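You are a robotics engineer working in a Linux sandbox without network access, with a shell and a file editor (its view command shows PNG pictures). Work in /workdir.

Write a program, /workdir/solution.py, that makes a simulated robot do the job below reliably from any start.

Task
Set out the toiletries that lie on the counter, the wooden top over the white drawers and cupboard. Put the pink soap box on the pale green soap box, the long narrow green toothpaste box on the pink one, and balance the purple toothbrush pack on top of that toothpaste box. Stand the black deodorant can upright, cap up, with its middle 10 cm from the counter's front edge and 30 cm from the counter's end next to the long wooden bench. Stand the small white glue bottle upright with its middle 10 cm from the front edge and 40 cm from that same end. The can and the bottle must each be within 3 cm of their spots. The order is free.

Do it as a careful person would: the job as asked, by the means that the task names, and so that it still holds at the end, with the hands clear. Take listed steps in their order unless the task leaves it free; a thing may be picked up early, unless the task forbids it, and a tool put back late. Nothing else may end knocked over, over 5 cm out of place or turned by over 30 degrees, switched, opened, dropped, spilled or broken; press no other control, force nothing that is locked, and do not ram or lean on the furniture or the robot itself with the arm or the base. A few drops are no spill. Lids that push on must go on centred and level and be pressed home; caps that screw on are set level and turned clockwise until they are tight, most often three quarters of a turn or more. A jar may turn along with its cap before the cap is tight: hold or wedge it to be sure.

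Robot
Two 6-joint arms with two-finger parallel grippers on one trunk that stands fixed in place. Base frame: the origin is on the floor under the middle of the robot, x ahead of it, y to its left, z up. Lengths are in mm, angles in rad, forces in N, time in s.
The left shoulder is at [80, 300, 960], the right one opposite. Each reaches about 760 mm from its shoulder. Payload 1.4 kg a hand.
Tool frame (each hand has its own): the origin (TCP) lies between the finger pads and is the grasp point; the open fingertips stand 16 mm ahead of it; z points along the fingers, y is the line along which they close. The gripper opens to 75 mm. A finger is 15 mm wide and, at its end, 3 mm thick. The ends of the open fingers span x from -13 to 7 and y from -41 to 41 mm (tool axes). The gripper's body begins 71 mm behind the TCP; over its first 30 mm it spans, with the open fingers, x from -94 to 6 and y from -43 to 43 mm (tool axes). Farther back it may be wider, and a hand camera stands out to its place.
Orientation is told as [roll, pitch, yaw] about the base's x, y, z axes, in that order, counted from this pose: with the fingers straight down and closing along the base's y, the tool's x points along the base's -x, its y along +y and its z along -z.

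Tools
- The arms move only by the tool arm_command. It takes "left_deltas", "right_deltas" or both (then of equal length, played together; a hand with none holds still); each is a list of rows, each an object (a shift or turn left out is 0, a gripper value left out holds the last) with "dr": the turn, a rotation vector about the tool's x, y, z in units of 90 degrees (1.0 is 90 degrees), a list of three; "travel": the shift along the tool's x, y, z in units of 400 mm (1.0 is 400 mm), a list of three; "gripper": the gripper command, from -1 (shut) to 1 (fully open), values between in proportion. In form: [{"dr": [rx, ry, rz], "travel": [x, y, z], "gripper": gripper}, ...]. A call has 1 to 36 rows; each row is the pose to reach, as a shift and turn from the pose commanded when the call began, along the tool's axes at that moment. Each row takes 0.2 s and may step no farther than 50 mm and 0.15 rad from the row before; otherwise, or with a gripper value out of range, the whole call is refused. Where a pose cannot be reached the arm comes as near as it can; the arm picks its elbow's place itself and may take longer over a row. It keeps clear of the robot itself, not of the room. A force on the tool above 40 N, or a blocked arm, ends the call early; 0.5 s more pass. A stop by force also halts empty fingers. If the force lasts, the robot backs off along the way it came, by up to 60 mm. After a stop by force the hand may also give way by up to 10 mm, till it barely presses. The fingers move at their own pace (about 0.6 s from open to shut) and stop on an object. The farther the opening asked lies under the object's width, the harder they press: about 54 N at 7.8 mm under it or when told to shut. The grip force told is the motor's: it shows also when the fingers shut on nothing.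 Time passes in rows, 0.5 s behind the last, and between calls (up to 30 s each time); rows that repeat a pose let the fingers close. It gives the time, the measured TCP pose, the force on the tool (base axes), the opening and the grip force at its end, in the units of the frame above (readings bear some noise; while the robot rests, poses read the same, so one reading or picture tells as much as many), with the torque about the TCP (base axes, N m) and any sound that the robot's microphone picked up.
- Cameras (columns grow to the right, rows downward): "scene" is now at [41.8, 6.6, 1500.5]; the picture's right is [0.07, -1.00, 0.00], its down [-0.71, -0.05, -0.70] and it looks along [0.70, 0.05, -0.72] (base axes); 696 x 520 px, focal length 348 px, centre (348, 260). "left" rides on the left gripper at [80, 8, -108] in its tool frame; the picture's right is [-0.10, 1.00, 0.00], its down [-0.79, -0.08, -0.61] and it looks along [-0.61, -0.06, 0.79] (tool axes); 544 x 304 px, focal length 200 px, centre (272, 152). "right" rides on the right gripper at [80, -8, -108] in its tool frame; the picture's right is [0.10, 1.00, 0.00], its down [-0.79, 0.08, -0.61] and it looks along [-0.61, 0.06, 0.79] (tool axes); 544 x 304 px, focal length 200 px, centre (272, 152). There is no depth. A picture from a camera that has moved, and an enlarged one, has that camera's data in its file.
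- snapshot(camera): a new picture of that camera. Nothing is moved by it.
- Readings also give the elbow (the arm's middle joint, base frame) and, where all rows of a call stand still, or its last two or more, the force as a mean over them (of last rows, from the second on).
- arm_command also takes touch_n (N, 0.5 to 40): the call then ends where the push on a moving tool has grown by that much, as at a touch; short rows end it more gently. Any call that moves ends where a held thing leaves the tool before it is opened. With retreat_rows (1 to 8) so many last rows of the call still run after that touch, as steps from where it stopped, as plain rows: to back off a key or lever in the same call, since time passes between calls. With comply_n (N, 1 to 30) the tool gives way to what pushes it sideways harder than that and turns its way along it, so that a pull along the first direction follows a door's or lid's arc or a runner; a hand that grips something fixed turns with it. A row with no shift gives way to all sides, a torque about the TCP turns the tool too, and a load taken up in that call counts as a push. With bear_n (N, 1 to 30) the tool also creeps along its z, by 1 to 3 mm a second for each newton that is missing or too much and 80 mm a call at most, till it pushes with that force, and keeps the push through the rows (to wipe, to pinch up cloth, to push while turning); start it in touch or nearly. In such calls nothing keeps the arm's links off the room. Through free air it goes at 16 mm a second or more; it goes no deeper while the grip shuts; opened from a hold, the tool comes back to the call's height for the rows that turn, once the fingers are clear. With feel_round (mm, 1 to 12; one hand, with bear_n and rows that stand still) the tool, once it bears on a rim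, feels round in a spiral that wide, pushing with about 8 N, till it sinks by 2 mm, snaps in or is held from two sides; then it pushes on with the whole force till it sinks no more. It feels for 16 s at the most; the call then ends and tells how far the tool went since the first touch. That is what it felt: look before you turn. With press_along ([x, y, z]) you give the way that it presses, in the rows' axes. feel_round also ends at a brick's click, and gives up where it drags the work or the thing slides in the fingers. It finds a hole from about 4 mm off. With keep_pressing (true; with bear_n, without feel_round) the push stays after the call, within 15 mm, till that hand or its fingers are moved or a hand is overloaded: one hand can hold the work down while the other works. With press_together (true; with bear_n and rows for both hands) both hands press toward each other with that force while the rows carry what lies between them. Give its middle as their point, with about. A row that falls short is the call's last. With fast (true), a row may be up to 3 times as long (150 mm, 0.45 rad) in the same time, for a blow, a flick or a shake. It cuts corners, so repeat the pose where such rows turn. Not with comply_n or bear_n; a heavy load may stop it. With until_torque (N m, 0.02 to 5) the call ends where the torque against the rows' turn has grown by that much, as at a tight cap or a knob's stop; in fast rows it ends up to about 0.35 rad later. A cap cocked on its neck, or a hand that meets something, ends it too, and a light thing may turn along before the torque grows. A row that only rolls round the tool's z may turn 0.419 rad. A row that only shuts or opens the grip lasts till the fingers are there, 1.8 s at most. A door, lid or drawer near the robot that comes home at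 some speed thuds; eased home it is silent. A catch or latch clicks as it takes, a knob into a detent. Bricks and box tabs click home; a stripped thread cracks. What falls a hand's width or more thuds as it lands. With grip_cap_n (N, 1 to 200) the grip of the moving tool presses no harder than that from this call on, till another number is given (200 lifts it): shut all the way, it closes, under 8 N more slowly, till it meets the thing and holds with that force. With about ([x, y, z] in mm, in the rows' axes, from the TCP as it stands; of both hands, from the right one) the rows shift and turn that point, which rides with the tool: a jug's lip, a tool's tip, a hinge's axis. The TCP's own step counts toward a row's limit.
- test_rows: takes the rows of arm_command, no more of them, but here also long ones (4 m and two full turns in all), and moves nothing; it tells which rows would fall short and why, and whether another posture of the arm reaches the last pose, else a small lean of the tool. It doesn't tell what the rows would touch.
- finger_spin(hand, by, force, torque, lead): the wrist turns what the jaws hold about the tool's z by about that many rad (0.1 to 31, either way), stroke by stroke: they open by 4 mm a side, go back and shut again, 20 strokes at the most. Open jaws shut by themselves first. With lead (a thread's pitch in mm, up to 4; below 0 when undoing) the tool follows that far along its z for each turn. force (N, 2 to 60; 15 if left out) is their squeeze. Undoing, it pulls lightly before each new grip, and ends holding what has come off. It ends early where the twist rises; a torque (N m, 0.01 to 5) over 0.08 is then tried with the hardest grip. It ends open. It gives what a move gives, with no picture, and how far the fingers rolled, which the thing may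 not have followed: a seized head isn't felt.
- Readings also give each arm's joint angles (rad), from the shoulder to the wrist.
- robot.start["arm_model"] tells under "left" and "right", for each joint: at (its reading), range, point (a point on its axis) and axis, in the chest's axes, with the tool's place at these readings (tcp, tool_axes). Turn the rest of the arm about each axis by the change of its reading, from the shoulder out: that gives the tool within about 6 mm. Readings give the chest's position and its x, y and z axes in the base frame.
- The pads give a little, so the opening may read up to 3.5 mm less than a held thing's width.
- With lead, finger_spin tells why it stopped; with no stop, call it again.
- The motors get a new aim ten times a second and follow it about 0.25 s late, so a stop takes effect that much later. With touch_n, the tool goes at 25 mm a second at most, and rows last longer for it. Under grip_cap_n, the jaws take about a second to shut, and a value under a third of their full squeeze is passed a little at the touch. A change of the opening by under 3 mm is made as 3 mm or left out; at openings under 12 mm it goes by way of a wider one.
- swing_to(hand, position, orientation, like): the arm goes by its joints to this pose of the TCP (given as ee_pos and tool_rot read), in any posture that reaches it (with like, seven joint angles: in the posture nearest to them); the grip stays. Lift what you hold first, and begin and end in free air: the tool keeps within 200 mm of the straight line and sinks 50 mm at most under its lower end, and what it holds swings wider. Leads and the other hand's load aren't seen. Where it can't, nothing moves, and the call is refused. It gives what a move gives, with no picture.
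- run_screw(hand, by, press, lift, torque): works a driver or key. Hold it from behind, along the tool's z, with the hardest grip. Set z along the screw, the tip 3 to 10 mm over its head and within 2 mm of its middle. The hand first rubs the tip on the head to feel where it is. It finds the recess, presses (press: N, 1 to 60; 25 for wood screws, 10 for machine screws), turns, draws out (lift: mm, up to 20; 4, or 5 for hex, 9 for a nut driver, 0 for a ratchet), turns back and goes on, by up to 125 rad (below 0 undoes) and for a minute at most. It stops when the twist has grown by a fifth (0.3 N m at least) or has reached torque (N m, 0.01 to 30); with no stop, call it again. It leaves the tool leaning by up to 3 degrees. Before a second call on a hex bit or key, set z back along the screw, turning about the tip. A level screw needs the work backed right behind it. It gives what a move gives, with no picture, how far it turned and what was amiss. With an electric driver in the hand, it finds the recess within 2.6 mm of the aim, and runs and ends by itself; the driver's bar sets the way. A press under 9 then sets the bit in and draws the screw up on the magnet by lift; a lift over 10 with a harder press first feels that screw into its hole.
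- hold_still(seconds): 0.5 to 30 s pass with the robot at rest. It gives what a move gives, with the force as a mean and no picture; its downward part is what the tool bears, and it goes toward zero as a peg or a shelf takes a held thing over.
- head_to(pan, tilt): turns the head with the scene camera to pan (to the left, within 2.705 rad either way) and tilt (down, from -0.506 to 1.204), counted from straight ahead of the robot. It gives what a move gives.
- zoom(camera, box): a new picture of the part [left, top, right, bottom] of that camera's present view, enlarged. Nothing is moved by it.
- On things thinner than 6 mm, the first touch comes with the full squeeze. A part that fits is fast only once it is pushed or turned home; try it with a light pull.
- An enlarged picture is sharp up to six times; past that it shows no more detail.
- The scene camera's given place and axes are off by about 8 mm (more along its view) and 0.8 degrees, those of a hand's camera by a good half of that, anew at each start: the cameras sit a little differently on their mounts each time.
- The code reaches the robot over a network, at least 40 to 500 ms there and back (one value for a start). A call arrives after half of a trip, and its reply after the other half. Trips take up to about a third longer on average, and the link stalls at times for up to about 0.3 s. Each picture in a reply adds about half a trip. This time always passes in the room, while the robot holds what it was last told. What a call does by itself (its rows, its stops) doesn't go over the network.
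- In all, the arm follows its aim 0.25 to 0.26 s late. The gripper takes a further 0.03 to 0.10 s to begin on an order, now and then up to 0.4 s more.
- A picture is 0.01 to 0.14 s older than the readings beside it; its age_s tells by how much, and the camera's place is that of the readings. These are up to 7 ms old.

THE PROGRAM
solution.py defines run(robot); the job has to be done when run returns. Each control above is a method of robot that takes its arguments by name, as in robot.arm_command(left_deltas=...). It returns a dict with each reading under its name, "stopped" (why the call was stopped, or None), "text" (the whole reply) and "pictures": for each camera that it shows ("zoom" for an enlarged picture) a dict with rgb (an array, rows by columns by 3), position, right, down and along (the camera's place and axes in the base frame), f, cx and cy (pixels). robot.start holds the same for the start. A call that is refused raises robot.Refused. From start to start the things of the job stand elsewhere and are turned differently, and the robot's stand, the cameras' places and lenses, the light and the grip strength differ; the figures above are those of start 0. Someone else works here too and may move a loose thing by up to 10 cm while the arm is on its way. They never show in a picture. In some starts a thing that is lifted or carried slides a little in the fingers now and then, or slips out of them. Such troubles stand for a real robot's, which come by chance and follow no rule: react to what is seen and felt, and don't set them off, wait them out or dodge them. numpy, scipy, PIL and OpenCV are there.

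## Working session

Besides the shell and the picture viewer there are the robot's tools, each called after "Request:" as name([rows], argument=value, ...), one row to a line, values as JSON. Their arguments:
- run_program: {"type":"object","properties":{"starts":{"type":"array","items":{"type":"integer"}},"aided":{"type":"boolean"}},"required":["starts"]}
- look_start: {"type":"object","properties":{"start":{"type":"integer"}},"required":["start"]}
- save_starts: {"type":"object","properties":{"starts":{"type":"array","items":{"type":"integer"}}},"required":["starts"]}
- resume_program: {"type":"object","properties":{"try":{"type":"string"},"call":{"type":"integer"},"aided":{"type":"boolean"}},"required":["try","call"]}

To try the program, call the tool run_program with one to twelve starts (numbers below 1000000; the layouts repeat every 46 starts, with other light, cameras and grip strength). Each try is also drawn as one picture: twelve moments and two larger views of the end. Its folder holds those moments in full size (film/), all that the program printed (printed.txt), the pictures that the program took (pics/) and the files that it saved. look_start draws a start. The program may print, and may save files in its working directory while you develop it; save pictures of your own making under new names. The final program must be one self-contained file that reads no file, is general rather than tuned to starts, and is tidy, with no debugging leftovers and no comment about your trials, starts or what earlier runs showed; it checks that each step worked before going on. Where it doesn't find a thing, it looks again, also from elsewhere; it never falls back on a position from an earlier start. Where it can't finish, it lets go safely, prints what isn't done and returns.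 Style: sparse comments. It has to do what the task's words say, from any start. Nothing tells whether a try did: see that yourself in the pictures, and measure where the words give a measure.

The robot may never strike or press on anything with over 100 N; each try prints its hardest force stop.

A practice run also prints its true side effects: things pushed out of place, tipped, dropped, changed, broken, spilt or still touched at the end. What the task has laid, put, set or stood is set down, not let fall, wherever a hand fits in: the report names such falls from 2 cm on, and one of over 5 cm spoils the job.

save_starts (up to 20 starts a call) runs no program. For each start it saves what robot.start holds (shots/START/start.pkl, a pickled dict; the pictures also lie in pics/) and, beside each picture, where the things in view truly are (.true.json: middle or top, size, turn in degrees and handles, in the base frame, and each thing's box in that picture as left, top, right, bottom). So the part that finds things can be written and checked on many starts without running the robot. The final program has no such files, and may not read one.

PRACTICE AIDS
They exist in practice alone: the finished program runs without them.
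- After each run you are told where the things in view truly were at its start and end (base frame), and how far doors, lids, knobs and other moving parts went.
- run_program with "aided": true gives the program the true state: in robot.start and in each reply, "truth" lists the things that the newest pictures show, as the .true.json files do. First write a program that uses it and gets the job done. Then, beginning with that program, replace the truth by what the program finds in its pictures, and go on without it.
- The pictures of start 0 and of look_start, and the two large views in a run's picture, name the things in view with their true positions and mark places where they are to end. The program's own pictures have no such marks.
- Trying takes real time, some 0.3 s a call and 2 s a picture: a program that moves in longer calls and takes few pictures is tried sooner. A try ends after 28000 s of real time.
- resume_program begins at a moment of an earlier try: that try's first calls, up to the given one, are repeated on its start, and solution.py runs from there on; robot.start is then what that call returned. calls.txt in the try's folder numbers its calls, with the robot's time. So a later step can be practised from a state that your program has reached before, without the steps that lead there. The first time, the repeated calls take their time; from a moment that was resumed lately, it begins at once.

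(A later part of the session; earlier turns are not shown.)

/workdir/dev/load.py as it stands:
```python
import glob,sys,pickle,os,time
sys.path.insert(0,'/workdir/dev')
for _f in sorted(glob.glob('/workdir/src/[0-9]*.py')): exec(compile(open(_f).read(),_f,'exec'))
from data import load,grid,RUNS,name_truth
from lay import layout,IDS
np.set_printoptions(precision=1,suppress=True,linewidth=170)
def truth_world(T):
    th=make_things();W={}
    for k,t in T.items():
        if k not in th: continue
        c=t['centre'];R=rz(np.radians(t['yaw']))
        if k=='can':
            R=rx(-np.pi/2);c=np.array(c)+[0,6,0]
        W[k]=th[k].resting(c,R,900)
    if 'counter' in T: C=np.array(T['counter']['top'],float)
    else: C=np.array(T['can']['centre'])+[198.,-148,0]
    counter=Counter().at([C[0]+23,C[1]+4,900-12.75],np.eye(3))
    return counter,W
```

```bash
cd /workdir && cat src/4_plan.py
```

```text
# ---------------------------------------------------------------- planning

Grasps = namedtuple("Grasps", "pick grip cost")
Goals = namedtuple("Goals", "pose cost")
Plan = namedtuple("Plan", "arm pick goal cost")
Shove = namedtuple("Shove", "thing contact normal stroke outcome")
HOVER = 60.0


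def way_out(pose):
    """The way by which the open fingers come and go."""
    direction = 0.6 * UP - pose.R[..., 2]
    return unit(direction - pose.R[..., 1] * (direction * pose.R[..., 1]).sum(-1)[..., None])


def backed_off(pose, distance=HOVER):
    return pose.shifted(distance * way_out(pose))


def grip_width(thing):
    return 2 * thing.parts[1][1][1] if isinstance(thing, Pack) else 2 * thing.footing()[1][1]


def opening_for(thing):
    return min(WIDEST, grip_width(thing) + 30)


def tip_depth(R, opening):
    """How far the lowest corner of the fingertips lies under the TCP."""
    tips = np.stack(combos((-2, 7), (-opening / 2 - 3.5, opening / 2 + 3.5), 16), 1)
    return -(R[..., 2, :] @ tips.T).min(-1)


def grasps(thing, count=5000):
    """Random grasps: the tool as it picks the thing, and in the thing's axes once the jaws have squared it."""
    heading, (length, _, height) = thing.footing()
    bottom, top = thing.heights()
    heading = heading + np.pi * RANDOM.integers(0, 2, count)
    tilt = RANDOM.uniform(-1.0, 1.0, count)
    lean = RANDOM.uniform(-0.3, 0.3, count) * RANDOM.choice([0, 0.5, 1], count)
    offset = RANDOM.uniform(-1, 1, count) * (14 if isinstance(thing, Bottle) else max(0.7 * length - 10, 0))
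    cost = np.abs(lean) / 0.06 + (lean / 0.15) ** 2 + (offset / (0.3 * length)) ** 2 + 0.5 * tilt ** 2
    level = thing.p[2] - 4 + RANDOM.uniform(0, 1, count) * max(height - 25, 0)
    if isinstance(thing, Bottle) and height > length:
        askew = RANDOM.uniform(-np.pi / 2, np.pi / 2, count)
        heading, tilt, lean, offset = heading + askew, 1.4 * tilt, 0 * lean, 0 * offset
        cost = np.sin(askew) ** 2 * (2 if thing.symmetry else 0)
        level = bottom + 2 * thing.parts[0][1][2] * RANDOM.uniform(0.45, 0.65, count)
    square, R = rz(heading) @ ry(tilt) @ DOWN, rz(heading) @ rx(lean) @ ry(tilt) @ DOWN
    p = thing.p + offset[:, None] * rz(heading)[..., 0]
    p[:, 2] = np.maximum(level, bottom + tip_depth(R, opening_for(thing)) + (4 if isinstance(thing, Pack) else 6))
    p[:, :2] -= 5 * R[:, :2, 2]
    bite = top - p[:, 2] + tip_depth(square, 0) - grip_width(thing) / 2 * np.abs(lean)
    cost = np.where(bite > min(0.55 * (top - bottom), 32), cost, np.inf)
    squared = Pose(thing.p + apply(square @ inv(R), p - thing.p), square)
    return Grasps(Pose(p, R), thing.pose().inverse() * squared, cost)


def ease(arm, pose, opening, reserve=1.0, loaded=False):
    """The cost of working at the poses, by the joints and the height over the counter alone."""
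    before = pose.shifted(UP * 0.75 * HOVER) if loaded else pose
    cost = np.maximum(arm.strain(pose, reserve), arm.strain(before, reserve)) + 0.3 * arm.strain(backed_off(pose), reserve)
    ok = np.isfinite(cost)
    hand = hand_points(opening)
    heights = pose.p[ok, 2:] + pose.R[ok, 2] @ hand[:, :3].T - hand[:, 3] - TOP
    spare = ((heights + 2) / (4 + 0.05 * norm(hand[:, :3] - UP * 16))).min(-1)
    cost[ok] += np.where(spare > reserve, 2 * np.exp(2 - 2 * np.maximum(spare, 1)), np.inf)
    return cost


def crowding(arm, pose, opening, solids, reserve=1.0):
    """The cost of the nearness of other things at the poses and on the way out."""
    room = np.min([arm.clearance(backed_off(pose, d), solids, opening) - 0.08 * d for d in (0, HOVER / 2, HOVER)], 0)
    return np.where(room > 1 + 2 * reserve, 8 * np.exp(-np.maximum(room, 0) / 8), np.inf)


def hand_gap(pose, opening, thing):
    hand = hand_points(opening)
    return gap(pose.placed(hand[:, :3]), hand[:, 3], thing.solids())


def cheapest(cost, extra, batch=150, batches=10):
    """The index with the least cost plus extra(indices), which is slow and never negative; None if there is none."""
    order = np.argsort(cost)[:np.isfinite(cost).sum()]
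    if len(order) > batch * batches:
        order = order[np.unique(np.geomspace(batch, batch + len(order) - 1, batch * batches).round().astype(int)) - batch]
    best, least = None, np.inf
    for start in range(0, len(order), batch):
        indices = order[start:start + batch]
        if cost[indices[0]] + 0.3 > least:
            break
        total = cost[indices] + extra(indices)
        if total.min() < least:
            best, least = indices[total.argmin()], total.min()
    return best, least


def least_costly(plans):
    return min(filter(None, plans), key=lambda plan: plan.cost, default=None)


def plan_move(arm, thing, goals, solids):
    """The best grasp with which the arm can bring the thing to one of the goals, or None."""
    options, opening = grasps(thing), opening_for(thing)
    pick_cost = options.cost + ease(arm, options.pick, opening)
    usable = np.flatnonzero(np.isfinite(pick_cost))[:800]
    g, k = combos(usable, np.flatnonzero(np.isfinite(goals.cost)))
    if len(g) > 40000:
        g, k = RANDOM.permutation(np.stack([g, k], 1))[:40000].T
    place = goals.pose.pick(k) * options.grip.pick(g)

    def extra(i):
        pick = options.pick.pick(g[i])
        cost = crowding(arm, pick, opening, solids) + crowding(arm, place.pick(i), opening, solids)
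        return np.where(hand_gap(pick, opening, thing) > 1, cost, np.inf)

    best, cost = cheapest(pick_cost[g] + goals.cost[k] + ease(arm, place, opening, loaded=True), extra)
    return None if best is None else Plan(arm, options.pick.pick(g[best]), goals.pose.pick(k[best]), cost)


def plan_place(arm, goals, solids):
    """The best of the goals for what the arm holds, or None."""
    place, opening = goals.pose * arm.held.pose().inverse(), min(WIDEST, arm.width + 30)
    for reserve in (0.7, 0.3, 0.1):
        best, _ = cheapest(goals.cost + ease(arm, place, opening, reserve, loaded=True),
                           lambda i: crowding(arm, place.pick(i), opening, solids, reserve))
        if best is not None:
            return goals.pose.pick(best)
    return None


def solids_of(things):
    return [solid for thing in things for solid in thing.solids()]


def free_goals(thing, pose, cost, others, least=5):
    room = gap(pose.placed(thing.skin()), 0.0, solids_of(others))
    return Goals(pose, np.where(room > least, cost + 3 * np.exp(-np.maximum(room - least, 0) / 8), np.inf))


def stack_goals(thing, support, others):
    """On the middle of the support, best in line with it."""
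    askew, rest = np.arange(48) * np.pi / 24, thing.rest()
    p = thing.resting(support.p, rest, support.heights()[1]).p
    pose = Pose(np.tile(p, (len(askew), 1)), rz(support.footing()[0] + askew) @ rest)
    cost = (8 if isinstance(thing, Pack) else 4) * np.abs(np.sin(askew))
    return free_goals(thing, pose, cost, [other for other in others if other.heights()[1] > support.heights()[1] + 1], 1)


def spot_goals(thing, spot, others):
    shifts = np.concatenate([np.zeros((1, 3)), lathe([(0, 9), (0, 17)])[::3]])
    i, yaw = combos(np.arange(len(shifts)), np.arange(36) * np.pi / 18)
    p = thing.resting(spot, np.eye(3), TOP).p + shifts[i]
    return free_goals(thing, Pose(p, rz(yaw)), (norm(shifts[i]) / 4) ** 2, others)


def spare_goals(thing, rest, counter, others, count=400):
    """Free places on the counter's front half, the nearer to the thing the better."""
    places = counter.grid(10, inset=70).reshape(-1, 3)
    places = RANDOM.permutation(places[places[:, 0] < counter.p[0] - 40])[:count]
    p = places + UP * (thing.resting((0, 0), rest, TOP).p[2] - TOP)
    pose = Pose(p, rz(RANDOM.uniform(-np.pi, np.pi, count)) @ rest)
    room = gap(pose.placed(thing.skin()), 0.0, solids_of(others))
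    return Goals(pose, np.where(room > 25, norm(p - thing.p) / 200 + (60 - room) / 12, np.inf))


def nearby_goals(goal):
    shifts = np.concatenate([np.zeros((1, 3)), lathe([(0, 12)])[::4]])
    i, yaw = combos(np.arange(len(shifts)), np.linspace(-0.2, 0.2, 5))
    return Goals(Pose(goal.p + shifts[i], rz(yaw) @ goal.R), norm(shifts[i]) / 6 + 10 * np.abs(yaw))


def outlook(arms, thing, goals, solids):
    """A quick estimate of the cost of a move to the goals, as a function of where the thing lies."""
    options, opening, tables = grasps(thing, 2000), opening_for(thing), []
    grips = np.flatnonzero(np.isfinite(options.cost))
    k = np.argsort(goals.cost)[:min(32, np.isfinite(goals.cost).sum())]
    for arm in arms if len(k) else []:
        place = goals.pose.pick(k[None]) * options.grip.pick(grips[:, None])
        cost = goals.cost[k] + ease(arm, place, opening, loaded=True)
        g = np.flatnonzero(np.isfinite(cost.min(1)))[:400]
        cost = options.cost[grips[g]] + cost[g].min(1) + crowding(arm, place.pick((g, cost[g].argmin(1))), opening, solids)
        tables.append((arm, thing.pose().inverse() * options.pick.pick(grips[g]), cost))

    def effort(at):
        costs = [np.inf]
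        for arm, picks, cost in tables:
            picks = at.pose() * picks
            costs.append(cheapest(cost + ease(arm, picks, opening), lambda i: crowding(arm, picks.pick(i), opening, solids), 25, 2)[1])
        return min(costs)

    return effort


def shoves(thing, counter, solids):
    """Ways to slide the thing with the shut fingertips: against a side, or pressed on the top of the flat pack."""
    heading, (length, width, _) = thing.footing()
    axis, options = rz(heading)[:, 0], []
    for side, along, distance in product(range(4), (-0.62, -0.3, 1e-3, 0.3, 0.62), (45, 80, 120, 160)):
        normal = rz(heading + side * np.pi / 2)[:, 0]
        if side % 2:
            contact = thing.p + normal * (grip_width(thing) / 2 + 3) + along * length * axis
            pivot = thing.p - axis * 0.46 * length / along
            angle = distance / (np.cross(UP, contact - pivot) @ -normal)
            if abs(angle) < 0.9:
                options.append((contact, normal, [twist(np.append(np.zeros(3), UP * angle * t), pivot) for t in (0, 0.3, 0.6, 1)]))
        elif abs(along) < 0.1:
            options.append((thing.p + normal * length, normal, [Pose(-normal * distance * t, np.eye(3)) for t in (0, 0.3, 0.6, 1)]))
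    for along, bearing, distance in product((-0.7, 0, 0.7), np.arange(12) * np.pi / 6, (60, 110, 160)):
        if isinstance(thing, Pack):
            way = rz(bearing)[:, 0] * distance
            options.append((thing.p + along * length * axis, None, [Pose(way * t, np.eye(3)) for t in (0, 0.3, 0.6, 1)]))
    for contact, normal, motions in options:
        stages = [thing.at(*(motion * thing)) for motion in motions]
        room = gap(np.array([stage.placed(thing.skin()) for stage in stages]), 0.0, solids)
        if room.min() >= min(10, room[0] - 1) and counter.from_middle(stages[-1].p) < 0.85:
            yield Shove(thing, contact, normal, motions[-1].placed(contact[None])[0] - contact, stages[-1])


def plan_shove(arms, shove, solids, count=1200):
    """The best pose of a hand at the start of the shove, or None."""
    thing, pressed, plans = shove.thing, shove.normal is None, []
    for arm in arms:
        bearing = np.arctan2(*(shove.contact - arm.base)[1::-1]) + RANDOM.normal(0, 0.25, count)
        pitch, sink = RANDOM.uniform(0, 1.2, count), 0 if pressed else 1.25 * thing.footing()[1][2]
        R = rz(bearing) @ ry(-pitch) @ DOWN @ rz(RANDOM.uniform(-1.9, 1.9, count))
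        touch, stroke = Pose(shove.contact - apply(R, [2.5, 0, 16]), R), shove.stroke
        touch.p[:, 2] = thing.heights()[1] - sink + tip_depth(R, 0)
        if not pressed:
            slope = R[:, :, 2] @ shove.normal / -R[:, 2, 2] + RANDOM.uniform(0, 0.8, count)
            touch, stroke = touch.shifted((4 + sink * np.maximum(slope, 0))[:, None] * shove.normal), stroke - 8 * shove.normal
        cost = ease(arm, touch, 0, 0.7) + ease(arm, touch.shifted(stroke), 0, 0.7) / 2 + 2 * pitch ** 2 + 3 * pressed

        def extra(i):
            way = Pose(touch.p[i] + np.linspace(0, 1, 6)[:, None, None] * stroke, R[i] + np.zeros((6, 1, 1, 1)))
            room = np.where(hand_gap(touch.pick(i), 0, thing) > -1, arm.clearance(way, solids, 0).min(0), 0)
            return np.where(room > 10, crowding(arm, touch.pick(i), 0, solids) + 8 * np.exp(-np.abs(room) / 15), np.inf)

        best, least = cheapest(cost, extra, 25, 4)
        plans.append(None if best is None else Plan(arm, touch.pick(best), touch.pick(best).shifted(stroke), least))
    return least_costly(plans)


def search_shoves(arms, thing, counter, solids, effort):
    """The cheapest series of shoves after which the effort is finite: its whole cost, first shove and that one's plan."""
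    def guess(at):
        axis = rz(at.footing()[0])[:, 0]
        reach = min(norm(at.p - arm.base) - 150 * abs(axis @ unit(at.p - arm.base)) for arm in arms)
        return 22 + max(reach - 400, 0) / 12 + (60 - gap(at.placed(at.skin()), 0.0, solids)) / 12

    def expand(at, spent, first):
        for shove in shoves(at, counter, solids):
            rest = effort(shove.outcome)
            heappush(heap, (spent + 8 + min(rest, guess(shove.outcome)), next(serial), spent, rest, shove, None, first))

    heap, serial, expanded = [], count_up(), 0
    expand(thing, 0, None)
    for _ in range(250):
        if not heap:
            break
        total, _, spent, rest, shove, plan, first = heappop(heap)
        if plan is None:
            plan = plan_shove(arms, shove, solids)
            if plan:
                heappush(heap, (total + plan.cost - 4, next(serial), spent + 4 + plan.cost, rest, shove, plan, first or (shove, plan)))
        elif rest < np.inf:
            return (spent + rest, *first)
        elif expanded < 5:
            expanded += 1
            expand(shove.outcome, spent, first)
    return np.inf, None, None


def squared(held):
    """The thing in the tool's axes once the jaws have turned and pushed it square between them."""
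    R = held.R
    if held.symmetry or abs(R[1, 2]) < 0.5:
        axis = np.abs(R[1]).argmax() if held.symmetry else None
        across = R[:, axis] * np.sign(R[1, axis]) if held.symmetry else unit([0, 1, 0] - R[:, 2] * R[1, 2])
        if type(held) is not Bottle or across[1] > 0.9:
            R = Rotation.align_vectors([[0, 1, 0]], [across])[0].as_matrix() @ R
    return held.at(held.p * [1, 0, 1], R)
```

```bash
cd /workdir && cat src/5_job.py
```

```text
# ----------------------------------------------------------------- the job

# What each thing goes on, or how far it stands from the front edge and from the end at the bench.
TARGETS = {"can": (100, 300), "glue": (100, 400), "pink": "green", "paste": "pink", "pack": "paste"}
WORDS = {"pink": "pink soap box", "green": "green soap box", "paste": "toothpaste box", "pack": "toothbrush pack",
         "can": "deodorant can", "glue": "glue bottle"}
SQUEEZE = {"pink": 20, "paste": 20, "pack": 15, "can": 40, "glue": 15}
HEAD_AIMS = ((0.15, 0.85), (0.0, 0.75), (0.35, 0.95), (-0.2, 0.9))
ROOM = [Solid(UP * (TOP - 500), np.eye(3), np.array([2000, 2000, 500.0])),
        Solid(UP * 1300, np.eye(3), np.array([130, 130, 400.0]), True)]
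HARD = 14.0
ROUNDS = 40


class Job:
    def __init__(self, robot):
        self.robot = robot
        self.arms = [Arm(robot, "left"), Arm(robot, "right")]
        self.models, self.things = make_things(), {}
        self.counter = self.head = None
        self.tries = Tally()

    def others(self, *names):
        return [thing for thing in self.things.values() if thing.name not in names]

    def solids(self):
        return ROOM + solids_of(self.others())

    def missing(self):
        held = [arm.held.name for arm in self.arms if arm.held]
        return [thing for name, thing in self.models.items() if name not in self.things and name not in held]

    # Seeing

    def close_up(self, points, margin):
        uv = self.head.project(points)
        half = min(((uv.max(0) - uv.min(0) + 2 * margin) / self.head.size).max(), 1.0) * self.head.size / 2
        middle = np.clip((uv.max(0) + uv.min(0)) / 2, half, self.head.size - half)
        box = np.concatenate([middle - half, middle + half]).round().astype(int).tolist()
        view = View(self.robot.zoom(camera="scene", box=box)["pictures"]["zoom"])
        view.pose = self.head.pose
        for arm in self.arms:
            view.cover_balls(*arm.balls(arm.pose(), arm.opening(), arm.held))
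        return view

    def counter_view(self):
        return self.close_up(self.counter.placed(CORNERS * self.counter.half), 14)

    def aim_head(self, pan, tilt):
        """Finds the counter from this pose of the head, and ties the head's camera to it."""
        self.robot.head_to(pan=pan, tilt=tilt)
        head = View(self.robot.snapshot(camera="scene")["pictures"]["scene"])
        known, self.head, self.counter = self.counter, head, find_counter(head)[0]
        view = self.counter_view()
        counter, fix = find_counter(view)
        view.pose = fix * view.pose
        found = view.support(counter)[0] > 0.75
        self.counter = known or (counter if found else None)
        if found:
            head.pose = self.counter.pose() * counter.pose().inverse() * view.pose
        return found

    def find_view(self, aims):
        if not any(self.aim_head(*aim) for aim in aims):
            raise GiveUp("the counter was not found")

    def inspect(self, thing):
        """The thing's pose from an enlarged picture."""
        view, others = self.close_up(thing.placed(CORNERS * thing.half), 25), self.others(thing.name)
        guesses = [thing]
        if thing.name == "glue" and thing.R[2, 2] > 0.5:
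            guesses += [thing.at(thing.p, rz(yaw) @ thing.R) for yaw in np.arange(1, 6) * np.pi / 6]
        fitted = [refit(view, guess, others, 4, 3 / thing.half[:2].max(), 18) for guess in guesses]
        thing = max(fitted, key=lambda guess: view.support(guess, others)[0])
        return cap_first(view, thing, others) if thing.name == "can" else thing

    def survey(self):
        """Checks the map against the head's picture, and looks for what has left its place."""
        view = self.counter_view()
        view.classify(self.counter)
        for name, thing in sorted(self.things.items(), key=lambda item: -item[1].p[2]):
            others = self.others(name)
            if view.support(thing, others)[1] < 12 and not thing.doubted:
                continue
            seen = refit(view, thing, others, 4, 4 / thing.half.max(), 8)
            value = rating(view, seen, others)
            rival = value < 0.6 and name not in BYSTANDERS and find_things(view, self.counter, [thing], others).get(name)
            if thing.doubted or value < 0.25 or (rival and rating(view, rival, others) > value + 0.1):
                del self.things[name]
            elif norm(seen.p - thing.p) > 6 or type(thing) is not Bottle:
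                self.things[name] = seen
        for name, thing in sorted(self.things.items(), key=lambda item: item[1].p[2]):
            if not any(base.carries(thing) for base in [self.counter, *self.others(name)]):
                del self.things[name]
        found = find_things(view, self.counter, self.missing(), self.others())
        self.things.update(found)
        self.things.update({name: self.inspect(thing) for name, thing in found.items() if name not in BYSTANDERS})

    def lost(self):
        return [thing.name for thing in self.missing() if thing.name not in BYSTANDERS]

    def scout(self):
        """Looks for lost things with the head turned another way, then with the hands' cameras."""
        self.find_view(RANDOM.permutation(HEAD_AIMS).tolist())
        self.survey()
        for arm, swivel in product(self.arms, (0.1, -0.35, -0.8)):
            if self.lost():
                with suppress(Setback):
                    arm.travel(np.array([swivel * arm.side, 0.05, 1.2, 1.4, 0, 0]), self.solids())
                    view = self.look(arm)
                    view.classify(self.counter)
                    self.things.update(find_things(view, self.counter, self.missing(), self.others()))
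                self.withdraw(arm)

    def find_held(self, arm, view):
        """Follows the held thing's slide in the fingers."""
        if not arm.holds():
            raise Setback(f"the {WORDS[arm.held.name]} slipped out")
        fits = [arm.held.at(*(align(view, [arm.held], [], np.zeros(3), np.diag(spread), stages)[0] * arm.held))
                for spread, stages in (([3, 2.5, 3, 0.02, 0.05, 0.02], [(12, 800), (4, 0)]),
                                       ([12, 3, 12, 0.04, 0.25, 0.04], [(36, 4000), (8, 200), (4, 0)]))]
        near, far = [view.support(fit)[0] for fit in fits]
        if max(near, far) > 0.45:
            arm.held = fits[int(far > near + 0.05)]
        for hull in arm.held.hulls:
            view.cover(arm.held.placed(hull), 3)

    def look(self, arm):
        """Measures where the hand is in the map, and returns its view there."""
        view, hand = arm.view(), arm.pose()
        if arm.held:
            self.find_held(arm, view)
        q = arm.joints(hand)
        for doubt in (1.5 if arm.looked_from is None else min(1.0, 0.15 + norm(q - arm.looked_from) / 2), 1.8):
            marks = [self.counter, *self.others(*BYSTANDERS)]
            spread = doubt * np.diag([8, 8, 6, 0.04, 0.04, 0.04])
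            stages = [(int(6 + 28 * doubt), int(3000 * doubt)), (8, 200), (4, 0)]
            for _ in range(2):
                view.pose = hand * arm.mount
                blockers = self.others(*[mark.name for mark in marks])
                seen = align(view, marks, blockers, hand.p, spread, stages)[0].inverse() * hand
                view.pose = seen * arm.mount
                shares, counts = np.array([view.support(mark, self.others()) for mark in marks]).T
                moved = 1 + np.argmax(np.append((counts * (0.8 - shares))[1:], 4))
                if moved == len(marks) or counts.sum() - counts[moved] < 50:
                    break
                del marks[moved]
            if shares @ counts > 0.6 * max(counts.sum(), 20):
                arm.offset = np.append(seen.p - arm.read().p, turn_of(seen.R @ arm.read().R.T))
                arm.looked_from = q
                return view
        raise Setback("the hand's camera does not bear the map out")

    def track(self, view, name):
        """The thing as the hand sees it now."""
        thing, others = self.things[name], self.others(name)
        seen = refit(view, thing, others, 3, 2 / thing.half.max(), 10)
        share, count = view.support(seen, others)
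        if count >= 12:
            if share < 0.55:
                thing.doubted = True
                raise Setback(f"the {WORDS[name]} is no longer where it was")
            self.things[name] = seen
        return self.things[name]

    # Moving

    def withdraw(self, arm):
        """Parks an empty hand; one that holds something stays over the counter."""
        if arm.held and not arm.holds():
            fallen, arm.held = arm.held.at(*(arm.pose() * arm.held)), None
            self.things[fallen.name] = fallen.resting(fallen.p, fallen.R, TOP)
            self.things[fallen.name].doubted = True
        if not arm.held and norm(arm.joints(arm.pose()) - arm.parked) > 0.2:
            if arm.clearance(arm.pose(), self.solids(), arm.opening()) < 12:
                arm.glide(backed_off(arm.pose(), 45))
            arm.travel(arm.parked, self.solids())

    def approach(self, arm, name, pose, opening, last_look):
        """Brings the hand over the pose, which goes with the thing, and returns the pose as last seen."""
        relative = self.things[name].pose().inverse() * pose
        arm.grip(opening, grip_cap_n=SQUEEZE[name])
        arm.travel(arm.joints(backed_off(pose)), self.solids())
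        for _ in range(4):
            pose = self.track(self.look(arm), name).pose() * relative
            both = Pose(pose.p[None], pose.R[None])
            if not np.isfinite(ease(arm, both, opening, 0) + crowding(arm, both, opening, solids_of(self.others(name)), 0)):
                raise Setback(f"the {WORDS[name]} cannot be reached that way")
            waiting = backed_off(pose, last_look)
            if norm(arm.pose().p - waiting.p) < 4:
                break
            arm.glide(waiting, within=2.5)
        return pose

    def fetch(self, name, plan):
        arm, thing = plan.arm, self.things[name]
        pose = self.approach(arm, name, plan.pick, opening_for(thing), 22 if name == "pack" else 38)
        arm.glide(pose, within=2.2)
        if arm.miss(pose) > 7:
            raise Setback(f"the fingers do not get round the {WORDS[name]}")
        thing = self.track(self.look(arm), name)
        arm.grip(0, grip_cap_n=SQUEEZE[name])
        arm.width = arm.opening()
        if not -7 < arm.width - grip_width(thing) < 13:
            arm.grip(opening_for(thing))
            raise Setback(f"the grip on the {WORDS[name]} is wrong")
        arm.held = squared(thing.at(*(arm.pose().inverse() * self.things.pop(name))))
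        arm.glide(backed_off(arm.pose()), step=10)
        self.find_held(arm, arm.view())

    def set_down(self, arm, goals, base):
        """Sets the held thing down at one of the goals, which go with the base; False if none is in reach."""
        name, relative, chosen = arm.held.name, base.pose().inverse() * goals.pose, None
        for _ in range(8):
            if chosen is None:
                goal = plan_place(arm, Goals(base.pose() * relative, goals.cost), solids_of(self.others()))
                if goal is None:
                    return False
                chosen = base.pose().inverse() * goal
                arm.travel(arm.joints((goal * arm.held.pose().inverse()).shifted(UP * 0.75 * HOVER)), self.solids())
            view = self.look(arm)
            base = base if base is self.counter else self.track(view, base.name)
            goal = base.pose() * chosen
            pose = goal * arm.held.pose().inverse()
            if not np.isfinite(ease(arm, Pose(pose.p[None], pose.R[None]), arm.opening(), 0)):
                chosen = None
            elif arm.miss(pose.shifted(UP * 16)) < 5:
                break
            else:
                arm.glide(pose.shifted(UP * 16), within=2.5)
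        else:
            raise Setback(f"the {WORDS[name]} does not come to rest over its place")
        for _ in range(3):
            arm.glide(pose.shifted(-UP * 2.5), step=5)
            if arm.pose().p[2] < pose.p[2] + 2:
                break
        left = arm.pose() * arm.held
        if not arm.holds() or left.p[2] > goal.p[2] + 8:
            raise Setback(f"the {WORDS[name]} has not come down on its place")
        self.things[name], arm.held = arm.held.resting(left.p, goal.R, base.heights()[1]), None
        arm.grip(opening_for(self.things[name]))
        arm.glide(backed_off(arm.pose()), step=10)
        return True

    def shove(self, shove, plan):
        arm, name = plan.arm, shove.thing.name
        arm.glide(self.approach(arm, name, plan.pick, 0, 28), within=3)
        self.things[name], shove.outcome.doubted = shove.outcome, True
        if shove.normal is None:
            arm.glide(arm.pose().shifted(-UP * 9), step=4)
        arm.glide(arm.pose().shifted(plan.goal.p - plan.pick.p))
        arm.glide(arm.pose().shifted(UP * 45 - 6 * unit(shove.stroke)))

    # Deciding

    def done(self, name):
        thing, target = self.things.get(name), TARGETS.get(name)
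        if thing is None or target is None:
            return thing is not None
        if isinstance(target, str):
            return self.done(target) and self.things[target].carries(thing) and self.things[target].from_middle(thing.p) < 0.55
        return thing.R[2, 2] > 0.9 and norm((thing.p - self.counter.spot(*target))[:2]) < 24

    def undone(self):
        return [name for name in TARGETS if not self.done(name)]

    def ready(self, name):
        return not isinstance(TARGETS[name], str) or self.done(TARGETS[name])

    def imagine(self, thing):
        other = copy.copy(self)
        other.things = {**self.things, thing.name: thing}
        return other

    def when_due(self, name):
        """The scene as it will be once what goes under the thing has been stacked."""
        if self.ready(name):
            return self
        scene = self.when_due(TARGETS[name])
        under = scene.things[TARGETS[name]]
        plan = scene.best_move(under)
        return scene.imagine(under.at(*(plan.goal if plan else scene.goals(under).pose.pick(0))))

    def goals(self, thing):
        target, others = TARGETS[thing.name], self.others(thing.name)
        if isinstance(target, str):
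            return stack_goals(thing, self.things[target], others)
        return spot_goals(thing, self.counter.spot(*target), others)

    def spares(self, thing, rest):
        """Places that keep clear of the other things and of the spots."""
        reserved = [self.models[name].resting(self.counter.spot(*target), np.eye(3), TOP)
                    for name, target in TARGETS.items() if not isinstance(target, str) and name != thing.name]
        return spare_goals(thing, rest, self.counter, self.others(thing.name) + reserved)

    def best_move(self, thing, goals=None):
        others = self.others(thing.name)
        if any(map(thing.carries, others)):
            return None
        goals = goals or self.goals(thing)
        return least_costly(plan_move(arm, thing, goals, solids_of(others)) for arm in self.arms)

    def outlook(self, thing, goals=None):
        return outlook(self.arms, thing, goals or self.goals(thing), solids_of(self.others(thing.name)))

    def good_spares(self, thing, onward):
        """Spare places, rated also by the cost of going on from them."""
        goals = self.spares(thing, thing.rest())
        best = np.argsort(goals.cost)[:min(80, np.isfinite(goals.cost).sum())]
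        return Goals(goals.pose.pick(best), goals.cost[best] + [onward(thing.at(*goals.pose.pick(i))) for i in best])

    def detour(self, thing, onward):
        """The cheapest way to make the thing handy: its whole cost, and its first step (a shove, or None for a move) with a plan."""
        others = self.others(thing.name)
        if any(map(thing.carries, others)):
            return np.inf, None, None
        spares = self.good_spares(thing, onward)
        plan = self.best_move(thing, spares)
        ways = [(4 + plan.cost, None, plan) if plan else (np.inf, None, None)]
        if not thing.footing()[1].argmax() and self.counter.carries(thing):
            aside = self.outlook(thing, spares)
            ways.append(search_shoves(self.arms, thing, self.counter, solids_of(others), lambda at: min(onward(at), 4 + aside(at))))
        return min(ways, key=lambda way: way[0])

    # Acting

    def deliver(self, arm):
        thing = arm.held.at(*(arm.pose() * arm.held))
        self.tries["deliver"] += 1
        if not (self.ready(thing.name) and self.tries["deliver"] <= 3
                and self.set_down(arm, self.goals(thing), self.things.get(TARGETS[thing.name], self.counter))):
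            self.set_aside(arm)

    def set_aside(self, arm):
        thing = arm.held.at(*(arm.pose() * arm.held))
        if not any(self.set_down(arm, self.spares(thing, rest), self.counter) for rest in [thing.rest(), *thing.rests]):
            raise Setback(f"there is no place for the {WORDS[thing.name]}")

    def bring(self, name):
        plan = self.best_move(self.things[name])
        if plan:
            self.tries["deliver"] = 0
            self.fetch(name, plan)
            self.deliver(plan.arm)
        return bool(plan)

    def restage(self, name, plan):
        self.tries["deliver"] = 3
        self.fetch(name, plan)
        if not self.set_down(plan.arm, nearby_goals(plan.goal), self.counter):
            self.set_aside(plan.arm)

    def make_handy(self, name):
        """Moves a thing that will be hard to bring from where it lies; False if that needn't or can't be done now."""
        thing, later = self.things[name], self.when_due(name)
        direct = later.best_move(thing)
        if (direct and (direct.cost < HARD or self.tries["moved", name])) or self.tries["moved", name] >= 7:
            return False
        onward = later.outlook(thing)
        cost, shove, plan = self.detour(thing, onward)
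        if direct and cost > 1.5 * direct.cost:
            return False
        if later is not self and cost > 25 and not self.tries["idle"] and later.detour(thing, onward)[0] < cost - 5:
            return False
        if plan is None:
            return not direct and self.clear_way(name)
        self.tries["moved", name] += 1
        self.shove(shove, plan) if shove else self.restage(name, plan)
        return True

    def clear_way(self, name):
        """Sets aside one of the job's things that keeps this one from being moved."""
        thing = self.things[name]
        for other in sorted(self.others(name, "green", *BYSTANDERS), key=lambda other: norm(other.p - thing.p))[:3]:
            if self.tries["cleared", other.name] >= 2 or (self.done(other.name) and not self.tries["idle"]):
                continue
            spares = self.spares(other, other.rest())
            if self.known(other.name):
                spares = self.good_spares(other, self.when_due(other.name).outlook(other) if not self.done(other.name) else lambda at: 0)
            near = np.maximum(300 - norm(spares.pose.p - thing.p), 0) / 20
            plan = self.best_move(other, Goals(spares.pose, spares.cost + near))
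            if plan:
                scene = self.imagine(other.at(*plan.goal))
                later = scene.when_due(name)
                if later.best_move(thing) or scene.detour(thing, later.outlook(thing))[2]:
                    self.tries["cleared", other.name] += 1
                    self.restage(other.name, plan)
                    return True
        return False

    def known(self, name):
        return all(part in self.things for part in [name, *self.under(name)])

    def under(self, name):
        target = TARGETS.get(name)
        return [target, *self.under(target)] if isinstance(target, str) else []

    def advance(self):
        """Takes the next step; False if there is none."""
        for arm in self.arms:
            if arm.held:
                self.deliver(arm)
                return True
        if self.lost() and self.tries["scout", len(self.lost())] < 2:
            self.tries["scout", len(self.lost())] += 1
            self.scout()
        loose = [name for name in self.undone() if self.known(name)]
        return (any(self.bring(name) for name in loose if not self.under(name)) or any(map(self.make_handy, loose))
                or any(self.bring(name) for name in loose if self.under(name) and self.ready(name)))

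    def prepare(self):
        for arm in self.arms:
            hand = arm.pose()
            if hand.p[2] < TOP + 100:
                arm.glide(hand.shifted([-10, 0, TOP + 115 - hand.p[2]]), step=25)
            arm.travel(arm.parked, ROOM)
            arm.grip(WIDEST)
            arm.find_mount()
        self.find_view(HEAD_AIMS)

    def work(self):
        for _ in range(ROUNDS):
            try:
                if self.counter is None:
                    self.prepare()
                for arm in self.arms:
                    self.withdraw(arm)
                self.survey()
                if not self.undone():
                    return
                self.tries["idle"] = 0 if self.advance() else self.tries["idle"] + 1
                if self.tries["idle"] > 2:
                    raise GiveUp("there is no way forward")
            except (Setback, self.robot.Refused) as setback:
                print("Trying again:", setback)
        raise GiveUp("too many steps went wrong")

    def let_go(self):
        for arm in self.arms:
            with suppress(Setback, self.robot.Refused):
                if arm.held and arm.holds():
                    self.set_aside(arm)
            with suppress(Setback, self.robot.Refused):
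                if arm.held and arm.holds():
                    arm.glide(arm.pose().shifted(UP * (TOP - arm.held.at(*(arm.pose() * arm.held)).heights()[0])), step=5)
            with suppress(Setback, self.robot.Refused):
                arm.grip(WIDEST)
                arm.held = None
                self.withdraw(arm)


def run(robot):
    job = Job(robot)
    try:
        job.work()
        print("All toiletries are set out.")
    except GiveUp as reason:
        job.let_go()
        print(f"Stopped, as {reason}. Not in place:", ", ".join(WORDS[name] for name in job.undone()))
```

```bash
cd /workdir && cat dev/hooks.py && cat dev/s1.py
```

```text
# ---- dev hooks
import pickle, time, traceback
np.set_printoptions(precision=1, suppress=True, linewidth=200)
LOG = []
T0 = time.time()
def note(*a):
    print(f"[{len(LOG)}]", *a)
class Spy:
    def __init__(s, robot):
        s.r = robot; s.start = robot.start; s.Refused = robot.Refused; s.truth = None
    def __getattr__(s, n):
        def f(**k):
            r = getattr(s.r, n)(**k)
            LOG.append((n, {a: b for a, b in k.items() if 'deltas' not in a}, {a: b for a, b in r.items() if a != 'pictures'}))
            if r.get('pictures'): s.pic = list(r['pictures'].values())[0]
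            if r.get('truth'): s.truth = r['truth']
            if r['stopped']: note('STOP', r['stopped'])
            return r
        return f
def draw(view, things, tag, rgb):
    im = rgb.copy()
    for t in things:
        P, n = view.outline(t, [o for o in things if o.name != 'counter'])
        if not len(P): continue
        ok = view.peaks(P, n, 2) @ [0.3, 1, 1, 1, 0.3] > .2
        for u, g in zip(view.project(P), ok): cv2.circle(im, tuple((u * 16).astype(int)), 14, (0, 255, 0) if g else (255, 0, 0), -1, 16, 4)
    cv2.putText(im, f'{len(LOG)} {tag}', (2, 14), 0, .5, (255, 255, 0))
    cv2.imwrite(f'v{len(LOG):03}_{tag}.jpg', im[..., ::-1])
def wrap(cls, name):
    def deco(g):
        f = getattr(cls, name)
        setattr(cls, name, lambda s, *a, **k: g(f, s, *a, **k))
    return deco
@wrap(Job, 'look')
def _(f, s, arm):
    o = arm.offset.copy(); views = []; av = arm.view
    arm.view = lambda: views.append(av()) or views[-1]
    try: v = f(s, arm)
    finally:
        del arm.view; v = views[0]; d = (arm.offset - o) * [1, 1, 1, 57, 57, 57]
        sup = ' '.join(f'{t.name}:{a:.2f}/{n}' for t in [s.counter] + s.others() for a, n in [v.support(t, s.others())] if n and t.name not in BYSTANDERS)
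        note('look', arm.name[0], 'd', d, sup); draw(v, [s.counter] + s.others(), 'look', s.robot.pic['rgb'])
    return v
@wrap(Job, 'find_held')
def _(f, s, arm, v):
    h = arm.held; free = v.free.copy(); f(s, arm, v); v = copy.copy(v); v.free = free
    note('held', h.name, 'moved', arm.held.p - h.p, np.degrees(turn_of(arm.held.R @ h.R.T)), np.round(v.support(arm.held), 2), 'w', arm.opening()); draw(v, [arm.held], 'held', s.robot.pic['rgb'])
@wrap(Job, 'survey')
def _(f, s):
    old = dict(s.things); views = []; cv = s.counter_view
    s.counter_view = lambda: views.append((cv(), s.robot.pic['rgb'])) or views[-1][0]
    f(s); del s.counter_view; v, rgb = views[0]; draw(v, [s.counter] + s.others(), 'survey', rgb)
    note('survey', ' '.join(f"{n}:{rating(v, t, s.others()):.2f}" + (f"{t.p}" if n not in old else f"{t.p - old[n].p}" if norm(t.p - old[n].p) > 2 else '') for n, t in s.things.items()), 'MISSING' * bool(s.missing()), [t.name for t in s.missing()] or '')
@wrap(Job, 'fetch')
def _(f, s, name, plan):
    note('FETCH', name, plan.arm.name, f'cost {plan.cost:.1f} tilt {np.degrees(np.arccos(-plan.pick.R[2,2])):.0f} lean {np.degrees(plan.pick.R[2,1]):.0f}', 'q', np.degrees(plan.arm.joints(plan.pick)).astype(int), (s.things[name].pose().inverse() * plan.pick).p); f(s, name, plan)
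@wrap(Job, 'shove')
def _(f, s, sh, plan):
    t = sh.thing
    note('SHOVE', t.name, plan.arm.name, 'PRESS' * (sh.normal is None), f'cost {plan.cost:.1f} tilt {np.degrees(np.arccos(-plan.pick.R[2,2])):.0f}', 'at', (sh.contact - t.p) @ t.R, sh.stroke @ t.R, 'from', t.p, f'{np.degrees(t.footing()[0]):.0f}', 'to', sh.outcome.p, f'{np.degrees(sh.outcome.footing()[0]):.0f}'); f(s, sh, plan)
@wrap(Arm, 'glide')
def _(f, s, goal, *a, **k):
    n = len(LOG); D = norm(goal.p - s.pose().p); f(s, goal, *a, **k)
    if s.miss(goal) > 3.5 or len(LOG) > n + 2: note('  glide', round(D), 'x', len(LOG) - n, 'left', goal.p - s.pose().p, 'F', np.array(s.reading[s.name + '_wrist_force']))
@wrap(Arm, 'grip')
def _(f, s, o, **k):
    f(s, o, **k)
    if o == 0: note('  grip', s.opening(), s.reading[s.name + '_gripper_force'])
_run = run
ROUNDS = 16
def run(robot):
    try: _run(Spy(robot))
    except Exception: traceback.print_exc()
    pickle.dump(LOG, open('log.pkl', 'wb'))
    print('calls', len(LOG), 'real', round(time.time() - T0), '\n' * 3)
exec(open('/workdir/dev/load.py').read())
class Sim(Job):
    def __init__(s,i,seed):
        class R: start={};Refused=KeyboardInterrupt
        super().__init__(R);s.log=[];s.rng=np.random.default_rng(seed)
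        s.counter,s.things=truth_world(layout(i));c=s.counter
        for k,d in (('juice',(-88,330)),('drink',(-128,430)),('can',(-198,154)),('glue',(-80,100))):
            if k not in s.things: s.things[k]=s.models[k].resting(c.p[:2]-[23,4]+d,rx(-np.pi/2) if k=='can' else np.eye(3),900)
        for a in s.arms: a.P=a.tool(a.parked);a.pose=lambda a=a:a.P;a.opening=lambda a=a:a.width or 75
        if seed:
            k=s.rng.choice(['pink','paste','pack','can','glue']);t=s.things[k]
            for _ in range(100):
                a=s.rng.uniform(0,7);u=t.at(t.p+s.rng.uniform(60,100)*rz(a)[:,0],t.R)
                if c.from_middle(u.p)<.9 and gap(u.placed(u.skin()),0.,solids_of(s.others(k)))>8 and min(norm(u.p-b.base) for b in s.arms)<780: s.things[k]=u;s.log.append('~'+k);break
    def survey(s): pass
    def withdraw(s,arm):
        if not arm.held: arm.route(arm.parked,s.solids());arm.P=arm.tool(arm.parked)
    def fetch(s,name,plan):
        a=plan.arm;t=s.things[name];a.width=opening_for(t);a.route(a.joints(backed_off(plan.pick)),s.solids());a.width=grip_width(t)
        a.held=squared(t.at(*(plan.pick.inverse()*s.things.pop(name))));a.P=backed_off(plan.pick)
        s.log.append(f'{name}:{a.name[0]}{plan.cost:.0f}'+(f't{np.degrees(np.arccos(-plan.pick.R[2,2])):.0f}o{abs(a.held.pose().inverse().p[0]):.0f}' if name=='pack' else ''))
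    def set_down(s,arm,goals,base):
        g=plan_place(arm,goals,solids_of(s.others()))
        if g is None: s.log.append('NOPLACE');return False
        p=g*arm.held.pose().inverse();arm.route(arm.joints(p.shifted(UP*45)),s.solids())
        t=s.things[arm.held.name]=arm.held.at(*g);arm.held=None;arm.P=backed_off(p);arm.width=opening_for(t)
        if not s.done(t.name): s.log.append('ASIDE')
        elif base is not s.counter: s.log[-1]+=f'a{np.degrees(np.arccos(min(1,abs(t.R[:,0]@base.R[:,0])))):.0f}'
        return True
    def shove(s,sh,plan):
        a=plan.arm;name=sh.thing.name;t=s.things[name];a.width=1e-6;a.route(a.joints(backed_off(plan.pick)),s.solids())
        room=min(a.clearance(plan.pick.shifted(sh.stroke*k),solids_of(s.others(name)),0) for k in (0,.5,1))
        u=sh.outcome;ang=turn_of(u.R@t.R.T)[2];s.things[name]=t.at(t.p+(u.p-t.p)*s.rng.uniform(.8,1.1),rz(ang*s.rng.uniform(.75,1.2))@t.R);d=unit(sh.stroke)@t.R
        s.log.append(f'{"PRESS" if sh.normal is None else "SHOVE"}-{name}{plan.cost:.0f}/{norm(sh.stroke):.0f}{"L" if abs(d[0])>.7 else ""}/{np.degrees(abs(ang)):.0f}');a.P=plan.goal.shifted(UP*45)
def one(a):
    s=Sim(*a);t0=time.time();import io,contextlib;f=io.StringIO()
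    try:
        with contextlib.redirect_stdout(f): s.work()
    except GiveUp as e: s.log.append('GIVEUP '+str(s.undone()))
    return f'{a} '+' '.join(s.log)+' '+' '.join(set(f.getvalue().replace('Trying again:','!').split('\n')))+f' {time.time()-t0:.0f}s'
if __name__=='__main__':
    from multiprocessing import Pool
    seeds=eval(sys.argv[1]);ids=eval(sys.argv[2]) if len(sys.argv)>2 else IDS
    with Pool(2) as P: print('\n'.join(P.map(one,[(i,k and k*100+i) for k in seeds for i in ids],1)))
```

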